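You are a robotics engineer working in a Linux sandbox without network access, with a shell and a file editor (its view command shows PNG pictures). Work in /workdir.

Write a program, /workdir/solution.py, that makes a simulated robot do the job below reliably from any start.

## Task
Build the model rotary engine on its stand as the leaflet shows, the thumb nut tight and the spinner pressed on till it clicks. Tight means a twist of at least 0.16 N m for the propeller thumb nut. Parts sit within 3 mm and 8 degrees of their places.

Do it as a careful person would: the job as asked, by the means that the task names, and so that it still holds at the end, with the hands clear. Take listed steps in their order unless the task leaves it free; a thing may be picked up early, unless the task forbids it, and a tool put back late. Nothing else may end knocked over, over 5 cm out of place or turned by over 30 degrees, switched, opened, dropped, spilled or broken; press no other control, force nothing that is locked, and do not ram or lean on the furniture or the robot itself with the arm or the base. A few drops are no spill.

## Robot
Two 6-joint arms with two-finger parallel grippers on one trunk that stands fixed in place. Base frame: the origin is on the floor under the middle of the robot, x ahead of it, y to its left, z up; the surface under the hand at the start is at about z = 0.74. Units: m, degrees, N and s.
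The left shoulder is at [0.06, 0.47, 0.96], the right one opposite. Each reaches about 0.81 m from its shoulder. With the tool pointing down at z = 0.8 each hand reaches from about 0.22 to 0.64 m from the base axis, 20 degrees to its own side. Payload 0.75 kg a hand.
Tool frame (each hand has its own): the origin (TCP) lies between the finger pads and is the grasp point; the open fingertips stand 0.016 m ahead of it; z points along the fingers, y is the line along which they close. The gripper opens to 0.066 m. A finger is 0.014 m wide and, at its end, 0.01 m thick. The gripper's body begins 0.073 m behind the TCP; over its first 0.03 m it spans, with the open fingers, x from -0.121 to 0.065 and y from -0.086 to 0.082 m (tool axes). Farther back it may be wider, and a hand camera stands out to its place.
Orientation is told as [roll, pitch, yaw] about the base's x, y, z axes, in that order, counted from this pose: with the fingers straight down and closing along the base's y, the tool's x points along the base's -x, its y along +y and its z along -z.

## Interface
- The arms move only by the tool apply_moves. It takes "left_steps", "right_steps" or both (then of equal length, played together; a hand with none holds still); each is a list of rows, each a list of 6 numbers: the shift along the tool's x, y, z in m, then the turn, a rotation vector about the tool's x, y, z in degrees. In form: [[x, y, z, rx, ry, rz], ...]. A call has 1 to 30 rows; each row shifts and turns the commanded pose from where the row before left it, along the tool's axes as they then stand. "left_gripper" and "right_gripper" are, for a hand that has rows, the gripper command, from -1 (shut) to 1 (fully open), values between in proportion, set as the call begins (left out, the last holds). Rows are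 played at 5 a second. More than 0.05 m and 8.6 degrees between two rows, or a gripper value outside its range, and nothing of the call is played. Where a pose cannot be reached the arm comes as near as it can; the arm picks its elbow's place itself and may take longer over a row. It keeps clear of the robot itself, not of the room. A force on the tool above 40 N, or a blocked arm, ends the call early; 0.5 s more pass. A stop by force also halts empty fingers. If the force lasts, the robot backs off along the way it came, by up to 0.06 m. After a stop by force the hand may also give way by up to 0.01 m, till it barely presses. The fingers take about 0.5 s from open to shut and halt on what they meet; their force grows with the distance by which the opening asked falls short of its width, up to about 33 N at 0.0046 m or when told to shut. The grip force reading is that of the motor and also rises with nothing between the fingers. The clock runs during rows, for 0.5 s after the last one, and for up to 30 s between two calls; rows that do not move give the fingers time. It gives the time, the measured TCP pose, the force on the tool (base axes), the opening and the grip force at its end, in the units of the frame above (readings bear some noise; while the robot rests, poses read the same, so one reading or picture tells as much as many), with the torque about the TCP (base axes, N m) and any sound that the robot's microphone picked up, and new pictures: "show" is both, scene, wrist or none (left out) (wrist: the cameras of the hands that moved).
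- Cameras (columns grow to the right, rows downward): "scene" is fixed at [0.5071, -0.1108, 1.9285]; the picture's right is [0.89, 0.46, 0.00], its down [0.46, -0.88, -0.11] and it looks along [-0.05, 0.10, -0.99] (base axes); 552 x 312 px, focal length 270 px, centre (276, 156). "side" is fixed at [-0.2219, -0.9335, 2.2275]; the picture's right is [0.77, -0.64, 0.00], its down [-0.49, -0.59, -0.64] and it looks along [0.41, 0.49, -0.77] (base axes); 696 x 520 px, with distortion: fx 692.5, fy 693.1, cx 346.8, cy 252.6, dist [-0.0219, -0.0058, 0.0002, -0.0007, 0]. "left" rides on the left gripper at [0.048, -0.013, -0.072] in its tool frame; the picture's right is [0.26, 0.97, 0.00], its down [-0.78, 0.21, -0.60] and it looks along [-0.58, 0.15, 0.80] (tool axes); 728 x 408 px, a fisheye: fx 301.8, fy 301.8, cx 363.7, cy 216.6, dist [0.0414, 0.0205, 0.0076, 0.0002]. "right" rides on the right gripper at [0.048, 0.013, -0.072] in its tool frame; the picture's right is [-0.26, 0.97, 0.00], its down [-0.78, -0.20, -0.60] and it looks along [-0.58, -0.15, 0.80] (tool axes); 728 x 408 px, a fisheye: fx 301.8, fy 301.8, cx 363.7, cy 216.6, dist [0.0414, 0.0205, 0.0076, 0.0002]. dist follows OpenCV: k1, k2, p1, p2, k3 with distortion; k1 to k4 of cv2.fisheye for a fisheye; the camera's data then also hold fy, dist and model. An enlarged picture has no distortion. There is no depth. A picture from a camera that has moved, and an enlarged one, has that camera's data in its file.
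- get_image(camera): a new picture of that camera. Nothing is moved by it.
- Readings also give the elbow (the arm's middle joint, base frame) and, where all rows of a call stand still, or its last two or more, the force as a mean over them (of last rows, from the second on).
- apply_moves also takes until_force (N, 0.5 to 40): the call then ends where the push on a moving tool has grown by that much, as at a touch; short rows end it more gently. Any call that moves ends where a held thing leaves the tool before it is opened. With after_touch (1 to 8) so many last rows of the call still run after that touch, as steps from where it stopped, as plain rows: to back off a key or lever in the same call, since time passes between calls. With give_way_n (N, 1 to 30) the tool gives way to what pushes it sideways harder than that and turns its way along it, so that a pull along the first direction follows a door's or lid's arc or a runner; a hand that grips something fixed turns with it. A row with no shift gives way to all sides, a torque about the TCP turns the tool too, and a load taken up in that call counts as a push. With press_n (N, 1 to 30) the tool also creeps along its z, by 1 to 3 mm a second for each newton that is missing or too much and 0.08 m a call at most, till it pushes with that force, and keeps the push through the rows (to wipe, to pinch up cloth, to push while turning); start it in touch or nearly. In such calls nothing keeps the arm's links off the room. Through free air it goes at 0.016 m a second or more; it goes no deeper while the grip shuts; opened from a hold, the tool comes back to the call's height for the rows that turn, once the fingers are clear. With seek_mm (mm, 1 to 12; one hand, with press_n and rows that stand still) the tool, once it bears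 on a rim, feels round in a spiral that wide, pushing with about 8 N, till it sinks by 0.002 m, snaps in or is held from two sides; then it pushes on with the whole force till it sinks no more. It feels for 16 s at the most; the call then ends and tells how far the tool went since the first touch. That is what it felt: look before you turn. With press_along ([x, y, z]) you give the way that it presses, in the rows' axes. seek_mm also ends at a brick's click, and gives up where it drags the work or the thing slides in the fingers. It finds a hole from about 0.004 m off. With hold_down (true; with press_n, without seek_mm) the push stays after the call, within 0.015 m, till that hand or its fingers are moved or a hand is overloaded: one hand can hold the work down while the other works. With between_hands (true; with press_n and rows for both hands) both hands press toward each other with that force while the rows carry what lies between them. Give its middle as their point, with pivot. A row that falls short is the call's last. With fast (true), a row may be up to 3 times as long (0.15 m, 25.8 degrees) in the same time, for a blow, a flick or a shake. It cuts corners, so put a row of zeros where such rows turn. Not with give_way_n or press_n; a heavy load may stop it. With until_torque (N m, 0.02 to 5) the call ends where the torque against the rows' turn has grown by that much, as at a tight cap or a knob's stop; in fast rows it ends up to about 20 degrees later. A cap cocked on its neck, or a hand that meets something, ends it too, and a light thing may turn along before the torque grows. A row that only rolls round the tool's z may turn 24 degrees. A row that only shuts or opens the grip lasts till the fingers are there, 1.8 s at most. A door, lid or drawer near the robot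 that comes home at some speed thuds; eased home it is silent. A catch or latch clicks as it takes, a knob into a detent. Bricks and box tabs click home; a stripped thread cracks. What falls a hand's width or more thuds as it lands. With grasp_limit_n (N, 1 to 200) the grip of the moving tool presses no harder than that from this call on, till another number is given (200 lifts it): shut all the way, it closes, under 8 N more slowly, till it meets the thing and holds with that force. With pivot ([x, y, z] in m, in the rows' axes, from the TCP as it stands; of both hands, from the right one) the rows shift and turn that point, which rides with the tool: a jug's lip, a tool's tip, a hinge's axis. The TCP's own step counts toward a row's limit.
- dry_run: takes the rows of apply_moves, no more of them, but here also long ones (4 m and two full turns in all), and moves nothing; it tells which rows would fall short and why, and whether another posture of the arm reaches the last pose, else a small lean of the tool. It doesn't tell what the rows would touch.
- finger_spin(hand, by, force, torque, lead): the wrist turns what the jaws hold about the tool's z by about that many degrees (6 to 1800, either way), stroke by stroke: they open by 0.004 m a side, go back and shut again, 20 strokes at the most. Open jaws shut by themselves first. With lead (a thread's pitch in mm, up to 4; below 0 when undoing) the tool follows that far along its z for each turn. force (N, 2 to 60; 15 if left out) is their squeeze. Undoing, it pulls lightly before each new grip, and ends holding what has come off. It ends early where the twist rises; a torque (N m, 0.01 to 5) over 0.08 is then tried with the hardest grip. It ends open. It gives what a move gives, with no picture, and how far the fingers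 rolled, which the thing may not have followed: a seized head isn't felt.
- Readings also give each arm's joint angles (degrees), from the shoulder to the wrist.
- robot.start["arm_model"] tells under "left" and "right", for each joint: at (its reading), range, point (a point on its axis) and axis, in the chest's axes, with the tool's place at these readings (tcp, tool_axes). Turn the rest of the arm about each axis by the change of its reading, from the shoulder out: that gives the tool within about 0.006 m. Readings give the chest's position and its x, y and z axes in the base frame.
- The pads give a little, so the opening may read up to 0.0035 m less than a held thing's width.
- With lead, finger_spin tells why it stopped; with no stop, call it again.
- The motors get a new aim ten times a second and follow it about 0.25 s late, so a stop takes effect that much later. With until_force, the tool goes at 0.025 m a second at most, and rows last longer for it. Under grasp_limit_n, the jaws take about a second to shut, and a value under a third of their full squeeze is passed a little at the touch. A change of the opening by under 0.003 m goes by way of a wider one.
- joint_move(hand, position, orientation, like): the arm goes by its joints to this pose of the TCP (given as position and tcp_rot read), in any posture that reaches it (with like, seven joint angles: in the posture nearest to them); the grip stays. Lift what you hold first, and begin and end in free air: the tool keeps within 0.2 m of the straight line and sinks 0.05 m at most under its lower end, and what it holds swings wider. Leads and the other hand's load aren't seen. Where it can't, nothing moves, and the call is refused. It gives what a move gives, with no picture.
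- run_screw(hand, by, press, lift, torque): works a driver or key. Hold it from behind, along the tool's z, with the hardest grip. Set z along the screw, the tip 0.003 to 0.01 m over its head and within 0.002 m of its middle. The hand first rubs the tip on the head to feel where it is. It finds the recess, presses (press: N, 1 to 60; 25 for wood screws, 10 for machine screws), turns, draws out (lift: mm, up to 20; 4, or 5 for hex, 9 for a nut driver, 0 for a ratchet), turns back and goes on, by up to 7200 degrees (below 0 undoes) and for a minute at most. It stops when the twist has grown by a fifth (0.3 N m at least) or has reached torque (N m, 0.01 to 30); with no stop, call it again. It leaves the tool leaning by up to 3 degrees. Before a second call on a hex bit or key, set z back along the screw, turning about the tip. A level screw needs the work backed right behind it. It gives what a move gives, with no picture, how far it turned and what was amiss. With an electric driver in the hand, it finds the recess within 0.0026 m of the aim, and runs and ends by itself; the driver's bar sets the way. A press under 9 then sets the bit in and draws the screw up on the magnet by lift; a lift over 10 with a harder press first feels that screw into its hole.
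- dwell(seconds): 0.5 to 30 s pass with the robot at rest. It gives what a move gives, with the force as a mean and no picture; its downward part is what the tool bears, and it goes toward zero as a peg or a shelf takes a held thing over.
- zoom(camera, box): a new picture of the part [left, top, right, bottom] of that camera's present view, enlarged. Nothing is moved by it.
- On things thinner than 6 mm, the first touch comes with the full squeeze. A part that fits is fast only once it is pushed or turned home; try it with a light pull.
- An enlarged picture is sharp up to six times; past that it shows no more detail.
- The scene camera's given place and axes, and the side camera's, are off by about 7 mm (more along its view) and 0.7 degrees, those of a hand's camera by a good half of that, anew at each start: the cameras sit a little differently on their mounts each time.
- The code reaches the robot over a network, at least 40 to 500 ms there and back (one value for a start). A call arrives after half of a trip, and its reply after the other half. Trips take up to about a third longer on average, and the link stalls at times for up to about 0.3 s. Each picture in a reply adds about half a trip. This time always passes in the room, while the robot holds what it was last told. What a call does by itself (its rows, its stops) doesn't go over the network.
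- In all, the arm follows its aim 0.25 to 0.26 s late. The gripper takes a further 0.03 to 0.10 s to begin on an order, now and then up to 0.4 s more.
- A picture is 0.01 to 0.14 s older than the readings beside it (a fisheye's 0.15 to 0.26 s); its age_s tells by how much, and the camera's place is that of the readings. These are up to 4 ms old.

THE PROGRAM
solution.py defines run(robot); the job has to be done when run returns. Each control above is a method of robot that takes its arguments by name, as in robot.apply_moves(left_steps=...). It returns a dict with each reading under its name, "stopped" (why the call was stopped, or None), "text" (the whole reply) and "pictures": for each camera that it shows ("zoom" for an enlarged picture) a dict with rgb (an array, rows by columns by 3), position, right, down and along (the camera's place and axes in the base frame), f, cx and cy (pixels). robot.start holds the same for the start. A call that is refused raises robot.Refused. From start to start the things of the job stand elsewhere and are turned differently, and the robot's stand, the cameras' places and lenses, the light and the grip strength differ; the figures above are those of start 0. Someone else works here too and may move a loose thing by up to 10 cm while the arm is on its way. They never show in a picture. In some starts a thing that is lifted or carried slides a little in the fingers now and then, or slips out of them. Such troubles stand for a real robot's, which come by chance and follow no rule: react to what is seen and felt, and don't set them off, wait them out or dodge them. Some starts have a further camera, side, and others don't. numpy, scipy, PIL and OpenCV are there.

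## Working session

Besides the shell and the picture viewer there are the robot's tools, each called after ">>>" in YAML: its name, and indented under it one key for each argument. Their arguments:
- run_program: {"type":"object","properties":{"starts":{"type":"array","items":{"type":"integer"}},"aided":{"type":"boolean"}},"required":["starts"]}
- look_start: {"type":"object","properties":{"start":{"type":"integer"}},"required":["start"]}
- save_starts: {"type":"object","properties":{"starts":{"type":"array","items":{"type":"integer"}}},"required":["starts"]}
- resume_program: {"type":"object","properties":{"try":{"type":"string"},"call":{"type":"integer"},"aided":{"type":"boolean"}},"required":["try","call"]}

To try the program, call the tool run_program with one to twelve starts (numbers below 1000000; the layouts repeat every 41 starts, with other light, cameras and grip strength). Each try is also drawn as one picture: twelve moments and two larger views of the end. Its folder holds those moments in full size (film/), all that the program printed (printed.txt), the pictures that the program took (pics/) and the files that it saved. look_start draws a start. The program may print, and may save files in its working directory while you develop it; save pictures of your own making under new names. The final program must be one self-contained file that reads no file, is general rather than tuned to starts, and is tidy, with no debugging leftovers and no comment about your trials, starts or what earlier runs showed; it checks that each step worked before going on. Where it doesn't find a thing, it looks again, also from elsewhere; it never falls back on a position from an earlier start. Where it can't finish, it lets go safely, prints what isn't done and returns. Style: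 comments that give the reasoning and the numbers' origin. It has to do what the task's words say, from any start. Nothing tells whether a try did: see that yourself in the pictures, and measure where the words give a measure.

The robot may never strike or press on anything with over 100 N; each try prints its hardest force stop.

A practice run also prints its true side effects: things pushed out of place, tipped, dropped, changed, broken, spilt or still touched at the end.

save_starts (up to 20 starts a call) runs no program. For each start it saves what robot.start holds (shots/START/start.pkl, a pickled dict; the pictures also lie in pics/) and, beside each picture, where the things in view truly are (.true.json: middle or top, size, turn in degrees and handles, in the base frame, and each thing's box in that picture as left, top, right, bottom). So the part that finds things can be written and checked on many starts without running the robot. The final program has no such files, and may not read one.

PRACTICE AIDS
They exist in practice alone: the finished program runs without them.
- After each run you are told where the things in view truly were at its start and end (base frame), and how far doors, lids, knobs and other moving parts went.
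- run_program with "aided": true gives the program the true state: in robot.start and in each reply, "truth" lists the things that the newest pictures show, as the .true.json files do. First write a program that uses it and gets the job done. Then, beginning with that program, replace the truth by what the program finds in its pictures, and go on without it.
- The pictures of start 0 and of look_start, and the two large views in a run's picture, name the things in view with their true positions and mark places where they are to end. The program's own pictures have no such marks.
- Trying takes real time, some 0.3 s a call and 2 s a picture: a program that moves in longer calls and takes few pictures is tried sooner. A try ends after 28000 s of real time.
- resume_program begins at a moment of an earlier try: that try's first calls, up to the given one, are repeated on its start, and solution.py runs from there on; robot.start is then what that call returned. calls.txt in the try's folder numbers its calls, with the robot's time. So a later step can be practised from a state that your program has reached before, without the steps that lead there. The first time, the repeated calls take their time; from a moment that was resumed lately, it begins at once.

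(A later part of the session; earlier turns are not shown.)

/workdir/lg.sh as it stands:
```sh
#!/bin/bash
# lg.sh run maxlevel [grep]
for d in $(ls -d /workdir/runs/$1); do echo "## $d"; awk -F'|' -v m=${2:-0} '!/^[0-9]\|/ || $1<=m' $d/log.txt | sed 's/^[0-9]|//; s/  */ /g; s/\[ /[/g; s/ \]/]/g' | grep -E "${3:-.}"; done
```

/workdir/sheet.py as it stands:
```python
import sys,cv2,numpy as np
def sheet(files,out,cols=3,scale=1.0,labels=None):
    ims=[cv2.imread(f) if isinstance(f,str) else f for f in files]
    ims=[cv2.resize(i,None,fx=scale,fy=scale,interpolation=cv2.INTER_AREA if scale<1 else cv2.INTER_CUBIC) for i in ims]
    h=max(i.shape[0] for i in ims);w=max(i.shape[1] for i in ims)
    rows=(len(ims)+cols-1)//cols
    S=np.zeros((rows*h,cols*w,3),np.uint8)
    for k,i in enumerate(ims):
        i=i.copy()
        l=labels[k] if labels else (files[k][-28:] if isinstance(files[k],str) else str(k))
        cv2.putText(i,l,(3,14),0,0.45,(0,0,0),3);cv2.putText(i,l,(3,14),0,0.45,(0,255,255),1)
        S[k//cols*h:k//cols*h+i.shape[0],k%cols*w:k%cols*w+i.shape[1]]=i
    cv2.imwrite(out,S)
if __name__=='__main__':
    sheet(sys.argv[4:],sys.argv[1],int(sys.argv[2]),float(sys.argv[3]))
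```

```bash
cd /workdir; cat src/g_find.py
```

```text
from f_survey import *

# ---------------------------------------------------------------- finding things in pictures

# Colours against the mat's in the same picture, which takes out the light and the camera's cast:
# log(red / green), log(blue / green), their spreads, and the range of log(green).
COLOURS = {'steel': (0.28, 0.21, 0.10, 0.10, 0.15, 1.5), 'dark': (0.28, 0.20, 0.10, 0.10, -3, -0.2),
           'grey': (0.28, 0.22, 0.13, 0.13, -3, 1.5), 'paper': (0.28, 0.17, 0.10, 0.12, 0.2, 1.5),
           'red': (1.0, 0.09, 0.22, 0.12, -1.2, 0.3), 'copper': (0.85, -0.36, 0.18, 0.2, -0.9, 0.5),
           'wood': (0.65, 0.03, 0.22, 0.10, -0.8, 0.35), 'brass': (0.42, -0.7, 0.15, 0.3, -0.4, 1.0),
           'pine': (0.52, -0.25, 0.10, 0.14, -0.2, 0.8)}
MAT_COLOUR = np.array([100.0, 128.0, 101.0])       # for a picture with no mat in it


def likeness(view, rgb, colour):
    """How well pixels of a view match a named colour, from 0 to 1. Polished metal may glare white."""
    if not hasattr(view, 'mat_colour'):
        pixels = view.rgb[::4, ::4].reshape(-1, 3)
        green = pixels[is_mat(pixels)]
        view.mat_colour = np.median(green, 0) if len(green) > 500 else MAT_COLOUR
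    tone = np.log((rgb + 4.0) / (view.mat_colour + 4))
    u, v, du, dv, low, high = COLOURS[colour]
    light = tone[..., 1]
    match = np.exp(-0.5 * (((tone[..., 0] - light - u) / du) ** 2 + ((tone[..., 2] - light - v) / dv) ** 2
                           + ((light - np.clip(light, low, high)) / 0.15) ** 2))
    return np.maximum(match, 0.6 * (rgb[..., :2].min(-1) > 240)) if colour in ('steel', 'brass') else match


def own_fingers(view):
    """The fingers in the camera's frame."""
    if not hasattr(view, 'fingers'):
        view.fingers = Shape().add(fingers_shape(view.opening), inv(view.pose) @ view.tool, edges=False)
    return view.fingers


def cover_of(view, others):
    """All that may hide a thing, in the camera's frame: the fingers, and other shapes, each given with its pose."""
    cover = Shape().add(own_fingers(view))
    for shape, T in others:
        cover.add(shape, inv(view.pose) @ T, edges=False)
    return cover


def shows(view, points):
    """Which points are in the picture and clear of the fingers."""
    p = apply(inv(view.pose), points)
    return view.inside(view.project(p), 2) & (p[:, 2] > 0.02) & ~own_fingers(view).hides(p, np.zeros(3), 2 * MM)


def colours_at(view, points):
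    pixels = np.clip(view.project(apply(inv(view.pose), points)), 0, view.size - 1).astype(int)
    return view.rgb[pixels[:, 1], pixels[:, 0]]


class Thing:
    """A thing's pose in the mat's frame, with its covariance."""

    def __init__(self, kind, T, spread):
        self.kind, self.pose, self.spread = kind, T, spread
        self.share, self.placed = 0.0, False

    @property
    def middle(self):
        return apply(self.pose, self.kind.middle)

    @property
    def tilt(self):
        return np.arccos(np.clip(self.pose[2, 2], -1, 1))

    def cloud(self):
        return apply(self.pose, self.kind.cloud)

    def measure(self, view, reach=3 * MM, others=(), shape=None, about=None):
        """Takes in one picture, as a Kalman filter does. Returns the share of the edges found.

        about is the middle of what the picture shows of the thing.
        """
        to_camera, cover = inv(view.pose), cover_of(view, others)
        about = self.middle if about is None else about
        # What a single picture gets wrong, however sharp it is: depth and lean most of all.
        ray, lever = about - view.pose[:3, 3], np.eye(6)
        lever[:3, 3:] = np.cross(np.eye(3), about - self.pose[:3, 3])
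        own = lever @ spread_of([0.15 * MM, 0.15 * MM, self.kind.blur * norm(ray)], np.array([0.6, 0.6, 0.25]) * DEG,
                                np.column_stack([*square_to(unit(ray)), unit(ray)])) @ lever.T
        B, prior = np.kron(np.eye(2), to_camera[:3, :3]), self.spread + own + view.doubt
        T, H, share = fit_shape(view, shape or self.kind.sketch, to_camera @ self.pose, B @ prior @ B.T, reach, cover)
        gain = self.spread @ np.linalg.inv(prior)
        learnt = prior - np.linalg.inv(np.linalg.inv(prior) + B.T @ H @ B)
        self.pose = nudged(self.pose, gain @ gap(self.pose, view.pose @ T))
        self.spread = self.spread - gain @ learnt @ gain.T
        return share

    def slide_to_fit(self, views, others, ways, reach, pull=0.03):
        """Tries shifts along one or two ways, and makes the one at which the pictures show most of the edges.

        A shift by the whole reach must gain the share pull.
        """
        steps = np.arange(-reach, reach + 0.1 * MM, MM / 3)
        shifts = np.array(list(itertools.product(steps, repeat=len(ways)))) @ ways
        shares = np.mean([shares_shifted(view, self.kind.sketch, inv(view.pose) @ self.pose, shifts @ view.pose[:3, :3],
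                                         cover_of(view, hiding)) for view, hiding in zip(views, others)], 0)
        self.pose = shifted(self.pose, shifts[np.argmax(shares - pull * (norm(shifts) / reach) ** 2)])
        best = np.argmax(shares); log('   slid', shifts[best] / MM, '%.2f next %.2f' % (shares[best], shares[norm(shifts - shifts[best]) > 1.5 * MM].max()), level=2)  #dev

    def seen(self, views, T=None, width=1 * MM, shape=None, others=None):
        """The share of its edges that the pictures show. others gives for each of them what else may hide it."""
        T, shape = self.pose if T is None else T, shape or self.kind.sketch
        covers = map(cover_of, views, others) if others else map(own_fingers, views)
        return np.mean([share_seen(view, shape, inv(view.pose) @ T, width, cover) for view, cover in zip(views, covers)])

    def fit(self, views, reach=4 * MM):
        """Fits to several pictures, coarsely and then finely, and notes how much of the thing they show."""
        spread = self.spread
        for step in (reach, reach / 2):
            self.spread = spread
            for view in views:
                self.measure(view, step)
        self.share = self.seen(views, width=0.8 * MM)
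        return self

    def colour_match(self, views):
        kind = self.kind
        radius = {RING: 0.8, SPINNER: 0.35, PEG: 0.3}.get(kind, 0.6) * kind.radius
        points = apply(self.pose, radius * radial(np.arange(36) * 10 * DEG) + Z * kind.height)
        match = np.mean([np.percentile(likeness(view, colours_at(view, points), kind.colour), 65) for view in views])
        return min(1.0, 0.1 + 1.3 * match)


class Plan:
    """A view flattened onto a level plane, a millimetre to the pixel, for sliding templates over."""

    HEIGHT = 10 * MM

    def __init__(self, view, low, high):
        self.view = view
        rays = view.rays(view.size * [[0, 0], [0, 1], [1, 0], [1, 1]]) @ view.pose[:3, :3].T
        corners = view.pose[:2, 3] + rays[:, :2] * (view.pose[2, 3] - self.HEIGHT) / np.maximum(-rays[:, 2:], 0.4)
        self.origin = np.maximum(corners.min(0), low)
        count = np.maximum((np.minimum(corners.max(0), high) - self.origin) / MM, 8).astype(int)
        points = np.stack(np.broadcast_arrays(*np.ix_(*map(np.arange, count)), 0), -1) * MM + [*self.origin, self.HEIGHT]
        coarse = points[::4, ::4]
        valid = shows(view, coarse.reshape(-1, 3)).reshape(coarse.shape[:2]).astype(np.float32)
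        self.valid = cv2.erode(cv2.resize(valid, tuple(count[::-1])), np.ones((5, 5), np.uint8))
        blur = max(0.4 * view.f * MM / view.pose[2, 3], 0.5)
        self.rgb = cv2.remap(cv2.GaussianBlur(view.rgb, (0, 0), blur),
                             view.project(apply(inv(view.pose), points)).astype(np.float32), None, cv2.INTER_LINEAR)
        light = np.log(self.rgb.astype(np.float32) + 20)
        gx, gy = (cv2.Sobel(light, -1, i, 1 - i, scale=1 / 8) for i in (0, 1))
        power = (gx ** 2 + gy ** 2).sum(2) + 0.08 ** 2
        # Edges by twice their direction, so that dark on light and light on dark agree.
        self.edges = [part.sum(2) / power * self.valid for part in (gx ** 2 - gy ** 2, 2 * gx * gy)]
        self._colours = {}

    def mean(self, field, kernel):
        return cv2.filter2D(field, -1, (kernel / np.abs(kernel).sum()).astype(np.float32), borderType=cv2.BORDER_CONSTANT)

    def colour(self, name):
        if name not in self._colours:
            self._colours[name] = likeness(self.view, self.rgb, name).astype(np.float32) * self.valid
        return self._colours[name]

    def round_score(self, kind):
        radius = kind.radius / MM
        x, y = np.mgrid[(slice(-int(radius) - 8, int(radius) + 9),) * 2]
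        r, angle = np.hypot(x, y), 2 * np.arctan2(y, x)

        def circle(at):
            band = np.exp(-0.5 * ((r - at) / (0.5 + 0.02 * at)) ** 2)
            return 2 / np.pi * sum(self.mean(e, band * wave(angle)) for e, wave in zip(self.edges, (np.cos, np.sin)))

        inner = {RING: 16.4, SPINNER: 0, STAND: 0, PEG: 0, PEDESTAL: 0}.get(kind, BORE)
        face, colour = (r > inner + bool(inner)) & (r < radius * (0.6 if kind is SPINNER else 0.9)), self.colour(kind.colour)
        score = self.mean(colour, face * 1.0) - 0.7 * self.mean(colour, ((r > radius + 3) & (r < radius + 8)) * 1.0)
        return 0.4 * score + (0.4 * circle(radius) + 0.2 * circle(inner) if inner else 0.6 * circle(radius))

    def cylinder_score(self):
        """The best score over all directions, and that direction; worked out at half the resolution."""
        x, y = 2 * np.mgrid[-18:19, -18:19]
        grey = cv2.resize(self.colour('grey'), None, fx=0.5, fy=0.5, interpolation=cv2.INTER_AREA)
        angles, scores = np.arange(0, 180, 10) * DEG, []
        for angle in angles:
            along, across = np.abs(x * np.cos(angle) + y * np.sin(angle)), np.abs(y * np.cos(angle) - x * np.sin(angle))
            scores.append(2.4 * self.mean(grey, sum(weight * mask / mask.sum() for weight, mask in (
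                (1, (along < 25) & (across < 9)), (-1, (along < 25) & (across > 12) & (across < 17)),
                (-0.4, (along > 29) & (along < 34) & (across < 9))))))
        size = self.valid.shape[::-1]
        return (cv2.resize(np.max(scores, 0), size, interpolation=cv2.INTER_CUBIC),
                cv2.resize(angles[np.argmax(scores, 0)], size, interpolation=cv2.INTER_NEAREST))

    def peaks(self, kind, least):
        """Likely places of a kind, each as its score, the place of its top's middle, and a direction."""
        score, angle = self.cylinder_score() if kind is CYLINDER else (self.round_score(kind), None)
        eye, found = self.view.pose[:3, 3], []
        for i, j in zip(*np.nonzero((score > least) & (score >= cv2.dilate(score, np.ones((15, 15), np.uint8))))):
            ray = np.r_[self.origin + np.array([i, j]) * MM, self.HEIGHT] - eye
            found.append((score[i, j], eye, ray, 0 if angle is None else angle[i, j]))
        return found


class Patch:
    """The part of a view round a cylinder, as votes for and against each pixel's being grey, or brass."""

    def __init__(self, view, point):
        self.view, self.to_camera = view, inv(view.pose)
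        p = apply(self.to_camera, point)
        self.zoom = 2.5 * p[2] / MM / view.f        # to 2.5 pixels a millimetre
        self.corner = view.project(p) - 130 / self.zoom
        grid = (self.corner + np.stack(np.meshgrid(*[np.arange(260)] * 2), -1) / self.zoom).astype(np.float32)
        rgb = cv2.remap(cv2.GaussianBlur(view.rgb, (0, 0), max(0.4 / self.zoom, 0.5)), grid, None, cv2.INTER_LINEAR)
        valid = view.inside(grid) & (self.mask(own_fingers(view).solids, np.eye(4)) == 0)
        self.grey = (np.minimum(3 * likeness(view, rgb, 'grey'), 2) - 1).astype(np.float32) * valid
        self.brass = (2 * likeness(view, rgb, 'brass')).astype(np.float32) * valid

    def mask(self, solids, T):
        mask = np.zeros((260, 260), np.uint8)
        for *_, corners in solids:
            pixels = np.clip((self.view.project(apply(T, corners)) - self.corner) * self.zoom, -2000, 2000)
            cv2.fillConvexPoly(mask, cv2.convexHull(np.int32(pixels * 16)), 1, shift=4)
        return mask

    def score(self, T):
        """About 1 where the cylinder's outline holds just the grey, and its spark plug lies on brass."""
        *body, plug = CYLINDER.sketch.solids
        body, plug = self.mask(body, self.to_camera @ T), self.mask([plug], self.to_camera @ T)
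        return (np.sum(self.grey[body > 0]) + 4 * np.sum(self.brass[plug > body])) / (1050 * 2.5 ** 2)

    def merit(self, T):
        """From 0 to 1: grey inside the outline and not round it, and brass at the plug."""
        *body, plug = CYLINDER.sketch.solids
        body, plug = self.mask(body, self.to_camera @ T), self.mask([plug], self.to_camera @ T)
        near, far = (cv2.dilate(body, np.ones((n, n), np.uint8)) for n in (7, 25))
        if not body.any():
            return 0.0
        brass = np.sum(self.brass[cv2.dilate(plug, np.ones((5, 5), np.uint8)) > 0]) / 100
        return (self.grey[body > 0].mean() - self.grey[far > near].mean()) / 2 * np.clip(0.75 + brass, 0, 1)


RESTING = spread_of([3 * MM, 3 * MM, 0.4 * MM], [0.4 * DEG, 0.4 * DEG, 5 * DEG])
LEANING = spread_of([4 * MM, 4 * MM, 5 * MM], [9 * DEG, 9 * DEG, 5 * DEG])


def best_turn(thing, views, angles, axis=Z, width=1.2 * MM):
    """Turns a thing about one of its axes by the angle at which the pictures show most of it."""
    thing.pose = max((thing.pose @ spun(axis * angle) for angle in angles), key=lambda T: thing.seen(views, T, width))


def climb(score, T, moves, sizes):
    """Tries moves of falling size on a pose for as long as they raise its score."""
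    best = score(T)
    for size in sizes:
        for _ in range(8):
            before = best
            for move in moves:
                for way in (size, -size):
                    trial = move(T, way)
                    value = score(trial)
                    if value > best:
                        best, T = value, trial
                        break
            if best == before:
                break
    return best, T


def fit_cylinder(views, guesses, exact=False):
    """A cylinder by its outline, since its many fins lead the edges astray.

    exact, for close views from two sides, goes on to its lean, its roll, and then all its edges.
    """
    centre = pose(X * 28 * MM)
    patches = [Patch(view, (guesses[0] @ centre)[:3, 3]) for view in views]

    def outline(T):
        return np.mean([patch.score(T) for patch in patches])

    def slide(way):
        return lambda T, by: shifted(T, way(T) * by * MM)

    def swing(axis):
        return lambda T, by: nudged(T @ centre, np.r_[0, 0, 0, axis(T) * by * 2 * DEG]) @ inv(centre)

    def across(T):
        return unit(np.cross(Z, T[:3, 0]))

    level = [slide(lambda T: T[:3, 0]), slide(across), swing(lambda T: Z)]
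    T = max((climb(outline, T, level, (3, 1)) for T in guesses), key=lambda fit: fit[0])[1]
    thing = Thing(CYLINDER, T, LEANING)
    if exact:
        _, T = climb(outline, T, level + [slide(lambda T: unit(T[:3, 3] - views[0].pose[:3, 3])), swing(across)], (3, 1.5, 0.7))
        T = pose(T[:3, 3], np.column_stack([T[:3, 0], across(T), np.cross(T[:3, 0], across(T))]))
        rolls = [T @ spun(X * angle) for angle in np.arange(-135, 136, 7.5) * DEG]
        thing.pose = max(rolls, key=lambda T: 3 * outline(T) + thing.seen(views, T, 1 * MM, CYLINDER_ENDS))
        for shape, reach in ((CYLINDER_ENDS, 2 * MM), (CYLINDER.shape, 1 * MM)):
            thing.spread = spread_of(1.5 * MM, [5 * DEG, 3 * DEG, 2 * DEG], thing.pose[:3, :3])
            for view in views:
                thing.measure(view, reach, shape=shape)
    thing.share = max(patch.merit(thing.pose) for patch in patches)
    return thing


def identify(kind, views, eye, ray, angle, floors):
    """The best fit of a kind that lies along a ray, either resting level on one of the floors or leaning."""
    tops = [eye + ray * (floor + kind.height - eye[2]) / ray[2] for floor in floors]
    if kind is CYLINDER:
        return fit_cylinder(views, [pose(top - 27 * MM * radial(way), turn(Z * way))
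                                    for top in tops for way in (angle, angle + np.pi)])
    tries = []
    for top in tops:
        thing = Thing(kind, pose(top - Z * kind.height), RESTING)
        if kind.fold:
            best_turn(thing, views[:2], np.arange(0, 360 / kind.fold, 3) * DEG, width=2 * MM)
        tries.append(thing.fit(views))
    best = max(tries, key=lambda thing: thing.share)
    if kind.fold == 3 and kind is not STAND:        # spokes and slots come every 40 degrees, the holes every 120
        best_turn(best, views, NINTHS[:3])
    best = Thing(kind, best.pose, RESTING).fit(views, 2 * MM)
    if kind in (STAND, SPINNER, PEG, PEDESTAL):
        return best
    leaning = [Thing(kind, best.pose, LEANING).fit(views, 6 * MM)]
    if max(best.share, leaning[0].share) < 0.5:
        for way in (X, -X, Y, -Y):
            T = pose(best.middle) @ spun(best.pose[:3, :3] @ way * 16 * DEG) @ pose(-best.middle) @ best.pose
            leaning.append(Thing(kind, T, LEANING).fit(views, 4 * MM))
    leaning = max(leaning, key=lambda thing: thing.share)
    return leaning if leaning.share > best.share + 0.05 else best


def best_views(views, point, radius, count=3):
    """The views that show most of a round patch, the steepest and nearest first."""
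    rim = point + radius * radial(np.arange(12) * 30 * DEG)
    shares = [shows(view, rim).mean() * (unit(view.pose[:3, 3] - point)[2] > 0.55) for view in views]
    ranked = sorted(zip(shares, views), key=lambda s: -s[0] + norm(s[1].pose[:3, 3] - point))
    return [view for share, view in ranked if share > 0.8 * max(shares) > 0][:count]
```

```bash
cd /workdir; cat src/d_shape.py; cat t6.py; cat pv.py | head -40
```

```text
from c_arm import *

# ---------------------------------------------------------------- edge models, and fitting them to pictures


def square_to(axis):
    """Two unit vectors square to an axis and to each other."""
    u = unit(np.cross(axis, Y if abs(axis[1]) < 0.9 else X))
    return u, np.cross(axis, u)


class Shape:
    """A thing as the camera sees it: its sharp edges, its round flanks, and convex solids that hide what is behind.

    The methods that build it take millimetres.
    """

    def __init__(self):
        self.points, self.tangents, self.weights = np.zeros((0, 3)), np.zeros((0, 3)), np.zeros(0)
        self.flanks = []        # both ends, both radii, weight
        self.solids = []        # planes (outward normal, offset), middle, radius, corners

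    def _edge(self, points, tangents, weight):
        self.points = np.r_[self.points, points * MM]
        self.tangents = np.r_[self.tangents, unit(tangents)]
        self.weights = np.r_[self.weights, np.full(len(points), weight)]

    def circle(self, centre, radius, axis=Z, weight=1.0, count=None):
        count = count or int(np.clip(4 * radius, 16, 120))
        u, v = square_to(axis)
        a = (np.arange(count)[:, None] + 0.5) * 2 * np.pi / count
        self._edge(centre + radius * (u * np.cos(a) + v * np.sin(a)), v * np.cos(a) - u * np.sin(a), weight)

    def lines(self, corners, closed=False, weight=1.0, spacing=1.2):
        corners = np.asarray(corners, float)
        for a, b in zip(corners, np.roll(corners, -1, 0) if closed else corners[1:]):
            count = max(1, int(norm(b - a) / spacing))
            self._edge(a + np.outer((np.arange(count) + 0.5) / count, b - a), np.tile(b - a, (count, 1)), weight)

    def solid(self, corners):
        corners = np.asarray(corners, float) * MM
        planes = np.unique(np.round(ConvexHull(corners).equations, 6), axis=0)
        middle = (corners.min(0) + corners.max(0)) / 2
        self.solids.append((planes, middle, norm(corners - middle).max(), corners))

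    def round(self, a, b, radius, radius_b=None, rims=(1.0, 1.0), flank=1.0, solid=True):
        """A cylinder or cone from a to b; rims and flank are the weights of its edges."""
        a, b = np.asarray(a, float), np.asarray(b, float)
        radii, axis = (radius, radius if radius_b is None else radius_b), unit(b - a)
        for end, r, weight in zip((a, b), radii, rims):
            if weight:
                self.circle(end, r, axis, weight)
        if flank:
            self.flanks.append((a * MM, b * MM, radii[0] * MM, radii[1] * MM, flank))
        if solid:
            u, v = square_to(axis)
            angles = np.linspace(0, 2 * np.pi, 8 if radius < 5 else 16 if radius < 15 else 32, endpoint=False)[:, None]
            ring = u * np.cos(angles) + v * np.sin(angles)
            self.solid(np.r_[a + radii[0] * ring, b + radii[1] * ring])

    def block(self, low, high, weight=1.0):
        corners = np.array([[x, y, z] for x in (low[0], high[0]) for y in (low[1], high[1]) for z in (low[2], high[2])])
        for i in range(8):
            for bit in (1, 2, 4):
                if weight and not i & bit:
                    self.lines(corners[[i, i | bit]], weight=weight)
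        self.solid(corners)

    def add(self, other, T=np.eye(4), edges=True):
        """Takes in another shape at a pose; without its edges it only hides things."""
        R = T[:3, :3]
        if edges:
            self.points = np.r_[self.points, apply(T, other.points)]
            self.tangents = np.r_[self.tangents, other.tangents @ R.T]
            self.weights = np.r_[self.weights, other.weights]
            self.flanks += [(apply(T, a), apply(T, b), *rest) for a, b, *rest in other.flanks]
        for planes, middle, radius, corners in other.solids:
            normals = planes[:, :3] @ R.T
            self.solids.append((np.c_[normals, planes[:, 3] - normals @ T[:3, 3]], apply(T, middle), radius,
                                apply(T, corners)))
        return self

    def cloud(self, spacing=2.5 * MM):
        """Points spread over the solids' outer faces."""
        points = []
        for *_, corners in self.solids:
            for a, b, c in corners[ConvexHull(corners).simplices]:
                n = int(max(norm(a - b), norm(b - c), norm(c - a)) / spacing) + 1
                i, j = np.triu_indices(n + 1)
                points.append(a + np.outer(i / n, b - a) + np.outer(1 - j / n, c - a))
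        points = np.concatenate(points)
        points = points[np.argsort(-norm(points - points.mean(0)))]      # of near neighbours, keep the outermost
        points = points[np.unique(np.floor(points / spacing), axis=0, return_index=True)[1]]
        return points[self.distances(points) > -1 * MM]

    def distances(self, points, beyond=0.03):
        """How far each point lies outside the solids, at the least; below zero inside."""
        distance = np.full(len(points), beyond)
        for planes, middle, radius, _ in self.solids:
            offset = points - middle
            near = np.nonzero(np.einsum('ij,ij->i', offset, offset) < (radius + beyond) ** 2)[0]
            if len(near):
                distance[near] = np.minimum(distance[near], (planes[:, :3] @ points[near].T + planes[:, 3:]).max(0))
        return distance

    def outline(self, eye):
        """Points, tangents and weights of all edges, with the flanks as they are seen from a point."""
        points, tangents, weights = [self.points], [self.tangents], [self.weights]
        for a, b, ra, rb, weight in self.flanks:
            length = norm(b - a)
            axis = (b - a) / length
            height = (eye - a) @ axis
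            out = eye - a - height * axis
            cosine = (ra + (rb - ra) * height / length) / max(norm(out), 1e-6)
            if abs(cosine) < 0.95:
                count = int(np.clip(length / (1.5 * MM), 2, 24))
                for sign in (1, -1):
                    n = cosine * unit(out) + sign * np.sqrt(1 - cosine ** 2) * np.cross(axis, unit(out))
                    run = b + rb * n - a - ra * n
                    points.append(a + ra * n + np.outer((np.arange(count) + 0.5) / count, run))
                    tangents.append(np.tile(unit(run), (count, 1)))
                    weights.append(np.full(count, weight))
        return np.concatenate(points), np.concatenate(tangents), np.concatenate(weights)

    def hides(self, points, eye, grown=-0.12 * MM):
        """Which points are hidden from the eye by the solids, each grown by a margin."""
        hidden = np.zeros(len(points), bool)
        to_eye = eye - points
        way = unit(to_eye)
        for planes, middle, radius, _ in self.solids:
            near = np.nonzero(~hidden & (norm(np.cross(middle - points, way)) < radius + grown))[0]
            if len(near):
                start = points[near] @ planes[:, :3].T + planes[:, 3] - grown
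                rate = to_eye[near] @ planes[:, :3].T
                cut = -start / np.where(np.abs(rate) < 1e-12, 1e-12, rate)
                enters, leaves = np.where(rate < 0, cut, 0).max(1), np.where(rate >= 0, cut, 1).min(1)
                hidden[near] = np.maximum(enters, 0) < np.minimum(leaves, 1)
        return hidden


def seen_edges(view, shape, T, cover=None):
    """The edges of a shape at pose T in the camera's frame that the picture can show.

    cover is a shape in the camera's frame that may hide some of them.
    """
    eye = inv(T)[:3, 3]
    points, tangents, weights = shape.outline(eye)
    keep = np.nonzero(view.inside(view.project(apply(T, points)), 3) & (apply(T, points)[:, 2] > 0.02)
                      & (norm(np.cross(tangents, unit(points - eye))) > 0.2))[0]
    keep = keep[~shape.hides(points[keep], eye)]
    if cover is not None:
        keep = keep[~cover.hides(apply(T, points[keep]), np.zeros(3), 0.0)]
    return points[keep], tangents[keep], weights[keep]


def edge_pixels(view, T, points, tangents):
    """The edge points in the picture, and the unit normals of the edges there."""
    p = apply(T, points)
    pixels = view.project(p)
    along = unit(view.project(p + 1e-4 * tangents @ T[:3, :3].T) - pixels)
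    return pixels, along[:, ::-1] * [-1, 1]


def edges_near(view, pixels, normals, reach):
    """For each point, the offsets and strengths (0 to 1) of up to three edges within reach along its normal."""
    level = int(np.clip(np.log2(reach / 6), 0, 3))
    scale, steps = 2 ** level, int(np.ceil(reach / 2 ** level)) + 1
    grid = ((pixels + 0.5) / scale - 0.5)[:, None] + normals[:, None] * np.arange(-steps, steps + 1)[:, None]
    gx, gy, light = (cv2.remap(g, grid.astype(np.float32), None, cv2.INTER_LINEAR) for g in view.slopes(level))
    nx, ny = normals.T[:, :, None, None]
    across, along = norm(gx * nx + gy * ny), norm(gy * nx - gx * ny)
    left, middle, right = across[:, :-2], across[:, 1:-1], across[:, 2:]
    peak = (middle > left) & (middle >= right) & (along[:, 1:-1] < 0.6 * middle)
    strength = np.where(peak, middle ** 2 / (middle ** 2 + (EDGE_SLOPE * light[:, 1:-1]) ** 2 + 1e-9), 0)
    offset = np.arange(1 - steps, steps) + 0.5 * (left - right) / np.minimum(left - 2 * middle + right, -1e-9)
    best = np.argsort(-strength, 1)[:, :3]
    return np.take_along_axis(offset, best, 1) * scale, np.take_along_axis(strength, best, 1)


EDGE_SLOPE = 0.03       # change of log brightness per pixel at which an edge counts half


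def edge_terms(view, T, edges, found, width):
    """Normal equations that pull a shape at T (camera frame) onto the edges found, and the weight that fits."""
    points, _, weights = edges
    pixels, normals, offsets, strengths = found
    p = apply(T, points)
    misses = np.sum((view.project(p) - pixels) * normals, 1)[:, None] - offsets
    votes = strengths / (1 + (misses / width) ** 2) ** 2
    best = np.argmax(votes, 1)[:, None]
    miss, vote = np.take_along_axis(misses, best, 1)[:, 0], np.take_along_axis(votes, best, 1)[:, 0] * weights
    slope = np.c_[normals, -np.sum(normals * p[:, :2], 1) / p[:, 2]] * (view.f / p[:, 2:])
    J = np.c_[slope, np.cross(p - T[:3, 3], slope)]
    # Neighbouring points share their errors, so each counts as no better than a pixel.
    w = vote / max(width, 1.0) ** 2
    return (J.T * w) @ J, (J.T * w) @ miss, vote


def fit_shape(view, shape, T, spread, reach=3 * MM, cover=None, prior=None):
    """Refines the pose T of a shape in the camera's frame.

    spread is the 6 x 6 covariance of the prior (T unless given), reach how far off T may be.
    Returns the pose, the information that the picture gave, and the share of the edges that was found.
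    """
    prior, firm = T if prior is None else prior, np.linalg.inv(spread)
    pixel = norm(T[:3, 3]) / view.f
    least = max(4.0, 0.6 * MM / pixel)
    reach = max(reach / pixel, least)
    while True:
        edges = seen_edges(view, shape, T, cover)
        if len(edges[0]) < 12:
            return T, np.zeros((6, 6)), 0.0
        pixels, normals = edge_pixels(view, T, *edges[:2])
        found = (pixels, normals, *edges_near(view, pixels, normals, reach))
        for width in np.array([0.6, 0.45, 0.3, 0.25]) * reach:
            H, g, vote = edge_terms(view, T, edges, found, width)
            T = nudged(T, -np.linalg.solve(H + firm, g + firm @ gap(prior, T)))
        if reach <= least:
            return T, H, edge_terms(view, T, edges, found, least / 2)[2].sum() / edges[2].sum()
        reach = max(reach * 0.5, least)


def shares_shifted(view, shape, T, shifts, cover=None):
    """For each of many small shifts of a shape, the share of its edges that lie right on one in the picture."""
    points, tangents, weights = seen_edges(view, shape, T, cover)
    if len(points) < 12:
        return np.zeros(len(shifts))
    thin = slice(None, None, len(points) // 400 + 1)
    nx, ny = edge_pixels(view, T, points[thin], tangents[thin])[1].T[..., None]
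    points = apply(T, points[thin])
    level = int(np.clip(np.log2(0.35 * MM * view.f / norm(points.mean(0))), 0, 3))
    grid = (view.project(points + shifts[:, None]) + 0.5) / 2 ** level - 0.5
    gx, gy, light = (cv2.remap(g, grid.astype(np.float32), None, cv2.INTER_LINEAR) for g in view.slopes(level))
    across, along = np.sum((gx * nx + gy * ny) ** 2, -1), np.sum((gy * nx - gx * ny) ** 2, -1)
    return across / (across + 3 * along + (EDGE_SLOPE * light) ** 2 + 1e-9) @ weights[thin] / weights[thin].sum()


def share_seen(view, shape, T, width=1 * MM, cover=None):
    """The share of a shape's edges that the picture shows within about this width, without any fitting."""
    edges = seen_edges(view, shape, T, cover)
    if len(edges[0]) < 12:
        return 0.0
    pixels, normals = edge_pixels(view, T, *edges[:2])
    width = max(width * view.f / norm(T[:3, 3]), 2.0)
    offsets, strengths = edges_near(view, pixels, normals, 2 * width)
    return (strengths / (1 + (offsets / width) ** 2) ** 2).max(1) @ edges[2] / edges[2].sum()


def spread_of(shift, lean, axes=np.eye(3)):
    """A pose covariance from spreads along and about three axes (the columns)."""
    B = np.kron(np.eye(2), axes)
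    return B @ np.diag(np.r_[np.broadcast_to(shift, 3), np.broadcast_to(lean, 3)] ** 2) @ B.T
from data import *
from h_bench import *
import time,sys
for s in map(int,sys.argv[1:]):
    A,V=load(s); t0=time.time(); d=tie(A,V); V=[v for v in V if v.tag=='survey']; b=Bench(V[0].mid); b.search(V); dt=time.time()-t0
    pickle.dump([(t.kind.name,t.pose,t.spread,t.merit) for t in b.things],open('v/things%d.pkl'%s,'wb'))
    Tt=truth(s); ring=[t for t in Tt if t['name']=='mounting ring'][0]; off=b.all(RING)[0].middle-ring['centre']; o=[]
    for t in Tt:
        c=np.array(t['centre'])+off; cs=[x for x in b.things if x.kind.name==NAMES[t['name']]]
        cen=lambda x:apply(x.pose,[0.027,0,0.0036]) if x.kind is CYLINDER else x.middle
        x=min(cs,key=lambda x:norm(cen(x)-c)) if cs else None
        if x is None or norm(cen(x)-c)>0.015: o.append('MISS %s t%d'%(t['name'],t['tilt'])); continue
        e=(cen(x)-c)/MM; dy=wrap(heading(x.pose)-t['yaw']*DEG,2*np.pi/x.kind.fold)/DEG if x.kind.fold else 0
        if norm(e[:2])>3 or abs(dy)>4 or x.kind is not CYLINDER and (abs(e[2])>3 or abs(x.tilt/DEG-t['tilt'])>4): o.append('%s %s yaw%d t%d/%d m%.2f'%(t['name'][:14],e.round(),dy,x.tilt/DEG,t['tilt'],x.merit))
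    print(s,'%.0fs'%dt,'tie',d/MM,'minmerit %.2f'%min(t.merit for t in b.things if t.kind not in(PEG,PEDESTAL)),' '.join('%s:%s'%(k.name[:4],','.join('%.2f/z%d/t%d'%(t.merit,t.pose[2,3]/MM,t.tilt/DEG) for t in b.all(k))) for k in(NUT,WASHER,SPINNER)),len(b.all(PEDESTAL)),len(b.all(PEG)),'\n   ',o)
"""python3 pv.py run cols scale idx... -> v/a.png with overlays (idx may be a tag; suffix r = raw)"""
from dev3 import *
from sheet import sheet
run=sorted(glob.glob('/workdir/runs/'+sys.argv[1]))[-1]; L=pickle.load(open(run+'/views.pkl','rb')); ims=[];lab=[]
for a in sys.argv[4:]:
    raw=a[0].isdigit() and a.endswith('r'); a=a[:-1] if raw else a
    ix=range(int(a.split('-')[0]),int(a.split('-')[-1])+1) if a[0].isdigit() else [i for i,d in enumerate(L) if d['tag']==a]
    for i in ix:
        d=L[i]; v=View.__new__(View); v.__dict__.update(d); v._slopes={}; v.blind=None; v.rgb=cv2.imread(d['file'])[...,::-1].copy()
        im=overlay(v,[] if raw else [(KINDS[n].sketch,inv(v.pose)@T) for n,T in d['things']],own_fingers(v)); k=728/max(im.shape)
        ims.append(cv2.resize(im,None,fx=k,fy=k)); lab.append('%d %s %s'%(i,d['tag'],d.get('side','')[:1]))
sheet(ims,'/workdir/v/a.png',int(sys.argv[2]),float(sys.argv[3]),lab)
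```

```bash
cd /workdir; ./lg.sh '029*start47' 0 'swing|stroke|heard' | cut -c1-150 | head -50; ./lg.sh '029*' 0 'heard' | cut -c1-100 | head -20; ls runs | tail -8
```

```text
## /workdir/runs/029_start47
118|184 swing left [0.57 0. -0.82] [25. -110.]
135|219 stroke 136 0.14 op 29.3 29.2 [0.46 -0.83 -0.6] [-5.11 0.2 -7.32] h 134.90
146|239 stroke 135 0.15 op 28.8 28.7 [-0.21 0.62 0.17] [0.32 -0.04 -2.88] h 134.13
157|259 stroke 135 0.13 op 29.3 28.6 [0.72 -0.45 0.82] [-4.85 1.03 -13.67] h 134.16
168|277 stroke 135 0.11 op 29.1 28.9 [0.23 -0.43 -0.97] [-4.56 0.88 -7.51] h 133.20
178|296 stroke 135 0.15 op 29.5 28.8 [-0.97 0.57 -0.57] [-3.61 0.97 -10.57] h 133.04
189|317 stroke 135 0.17 op 29.4 28.6 [0.52 -0.57 0.51] [-4.73 0.24 -12.22] h 132.90
202|338 stroke 136 0.15 op 29.3 28.7 [-0.46 -0.77 -0.9] [-5.07 1.31 -15.27] h 132.56
211|358 stroke 135 0.17 op 29.3 28.6 [-0.87 -0.26 -1.43] [-6.11 1.14 -12.47] h 131.99
224|380 stroke 135 -0.06 op 29.8 29.3 [-0.26 -0.74 -0.84] [-1.25 -2.79 -2.21] h 131.42
233|399 stroke 135 -0.11 op 29.2 29.1 [0.84 0.23 1.07] [-1.69 -3.62 -2.9] h 130.99
244|418 stroke 135 0.12 op 29.2 28.6 [-0.64 -0.07 0.46] [-4.79 2.18 -13.53] h 130.54
254|438 stroke 135 0.0 op 29.2 28.4 [-0.71 -0.86 -0.74] [0.1 -1.55 -2.86] h 130.05
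266|460 stroke 136 0.11 op 29.4 28.4 [-1.06 0.75 -1.31] [-1.33 -0.21 -3.89] h 129.64
276|481 stroke 135 0.14 op 28.8 28.6 [0.31 -0.22 1.31] [-6.73 2.05 -16.2] h 129.17
288|500 stroke 135 0.13 op 28.6 28.2 [-0.39 0.98 0.46] [-4.65 -0.19 -9.63] h 128.84
298|519 stroke 135 0.11 op 28.9 28.9 [0.19 -0.76 -1.25] [-4.42 3.34 -15.24] h 128.37
310|537 stroke 50 0.13 op 28.8 28.8 [-0.02 1.18 -1.27] [-0.89 0.51 -0.69] h 127.90
319|552 stroke 49 0.11 op 28.5 28.2 [0.23 0.14 -0.47] [0.11 0.48 -0.21] h 127.91
328|567 stroke 50 0.12 op 28.9 28.5 [-0.47 0.07 0.24] [0.59 0.35 0.1] h 128.17
340|584 stroke 50 0.12 op 28.9 28.9 [0.48 0.54 0.45] [0.66 -0.38 0.66] h 128.36
350|600 stroke 49 0.37 op 28.3 28.8 [1.07 0.71 0.16] [0.5 -0.88 -0.34] h 128.17
359|610 stroke 4 None op 28.6 28.0 [0.05 -0.12 -0.16] [0.57 -0.2 -0.84] h 128.04
522|769 !! ['heard: snap'] 
## /workdir/runs/029_start44
712|1093 !! ['heard: snap'] 
## /workdir/runs/029_start47
522|769 !! ['heard: snap'] 
## /workdir/runs/029_start50
510|833 !! ['heard: snap'] 
523|846 !! ['heard: pop'] stopped in row 3 (right hand): the force on the tool passed its limit at 4
526|849 !! ['heard: snap'] 
527|850 !! ['heard: pop'] 
## /workdir/runs/029_start57
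397|646 !! ['heard: snap'] 
411|661 !! ['heard: pop'] 
413|662 !! ['heard: snap'] 
028_start44
028_start47
028_start50
028_start57
029_start44
029_start47
029_start50
029_start57
```

```bash
cd /workdir; ./lg.sh '027*start209' 2 | awk -F'|' '$1>=1545 && $1<=1600' | cut -c1-170 | grep -v slid | head -60
```

```text
1545|1965 bearings right True [-0. 0.03 -0.05 -0.01 -0.01 -0.] [-0.11 0.37 -0.06 -0.04 -0.08 -0.03]
1545|1965 pic 289 bearings
1552|1972 bearings right True [-0.03 0.03 0.08 0. -0.01 0.] [-0.27 0.5 0.23 0.01 -0.04 0.03]
1552|1972 pic 290 bearings
1554|1973 pic 291 inspect
1554|1973 pic 292 inspect
1554|1973 inspect propeller [397.28 -97.83 -0.84] z [0. 0. 1.] merit 0.72
1554|1973 choose propeller right cost 1.3 z [-0.22 -0.26 -0.94] tip [-1. -2. 3.] at [435. -45. 0.] roll 0 5
1557|1989 bearings right True [-0. 0.06 -0.02 0. -0.01 -0.] [-0.24 0.05 -0.13 0.04 -0.04 -0.04]
1557|1989 pic 293 bearings
1560|1991 before [0.46 -0.24 0.09 0.06 -0.01 -0.04] share 0.75
1560|1991 pic 294 before
1562|1993 sink [0.51 0.64 16.05 -0.65 0.4 -0.24] 
1563|1994 sink [0.18 1.28 8.98 -0.04 0.17 -0.05] 
1564|1995 sink [-0.22 0.79 3.66 0.18 0.13 -0.06] 
1565|1995 sink [0.23 0.67 3.41 0.17 -0.07 0.19] 
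1566|1996 sink [0.57 0.96 3.24 0.21 -0.3 0.37] 
1566|1996 TROUBLE the fingers do not get down beside the propeller
1574|2006 bearings left True [-0. -0. -0.06 -0. -0. -0.] [0.06 0.2 0.1 0.03 -0.05 -0.03]
1574|2006 pic 295 bearings
1581|2018 bearings left True [0.02 0.01 -0.02 -0. 0. 0.] [-0.02 0.07 0.27 -0. 0.01 0.04]
1581|2018 pic 296 bearings
1583|2019 model [0.2 0.09 0.04 -0.17] [0.61 0.67]
1583|2019 pic 297 stand
1583|2019 pic 298 stand
1587|2030 bearings right True [-0.02 0.02 -0.01 0. -0. -0.] [-0.22 0.28 -0.1 0.05 -0.02 -0.04]
1587|2030 pic 299 bearings
1592|2035 bearings right True [-0.01 -0. 0.02 0. -0. -0.] [-0.16 -0.03 -0.11 0.01 -0.01 -0.03]
1592|2035 pic 300 bearings
1594|2036 pic 301 inspect
1594|2036 pic 302 inspect
1594|2036 inspect crankcase cover [349.94 -84.79 0.45] z [-0. 0. 1.] merit 0.89
1597|2041 bearings right True [0. 0.02 -0.03 -0. -0.01 -0.] [-0.08 0.33 0.12 -0.06 -0.06 -0.01]
1597|2041 pic 303 bearings
```

```bash
cd /workdir; python3 pv.py '027*start209' 2 0.8 291 294r; ./lg.sh '027*start209' 2 | grep -B9 'get down beside the prop' | grep -E 'choose|sink|inspect p' | cut -c1-140 | tail -14
```

```text
1563|1994 sink [0.18 1.28 8.98 -0.04 0.17 -0.05] 
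1564|1995 sink [-0.22 0.79 3.66 0.18 0.13 -0.06] 
1565|1995 sink [0.23 0.67 3.41 0.17 -0.07 0.19] 
1566|1996 sink [0.57 0.96 3.24 0.21 -0.3 0.37] 
1612|2067 sink [0.58 -0.86 17.04 -0.24 0.02 0.11] 
1613|2067 sink [-1.67 0.04 9.81 -0.69 0.42 0.18] 
1614|2068 sink [-0.5 1.27 6.29 -0.71 0.42 0.14] 
1615|2069 sink [0.42 1.87 6.23 -0.11 -0.03 0.2] 
1616|2070 sink [0.72 2.16 6.35 -0.02 -0.09 0.2] 
1661|2134 sink [0.57 0.18 17.04 0.42 -0.58 -0.16] 
1662|2135 sink [-0.92 0.75 9.53 0.49 -0.61 -0.16] 
1663|2136 sink [-0.49 1.21 7.56 0.28 -0.37 -0.23] 
1664|2136 sink [0.16 1.77 7.36 0.39 -0.35 -0.33] 
1665|2137 sink [1.03 2.1 7.6 0.74 -0.56 -0.45] 
```

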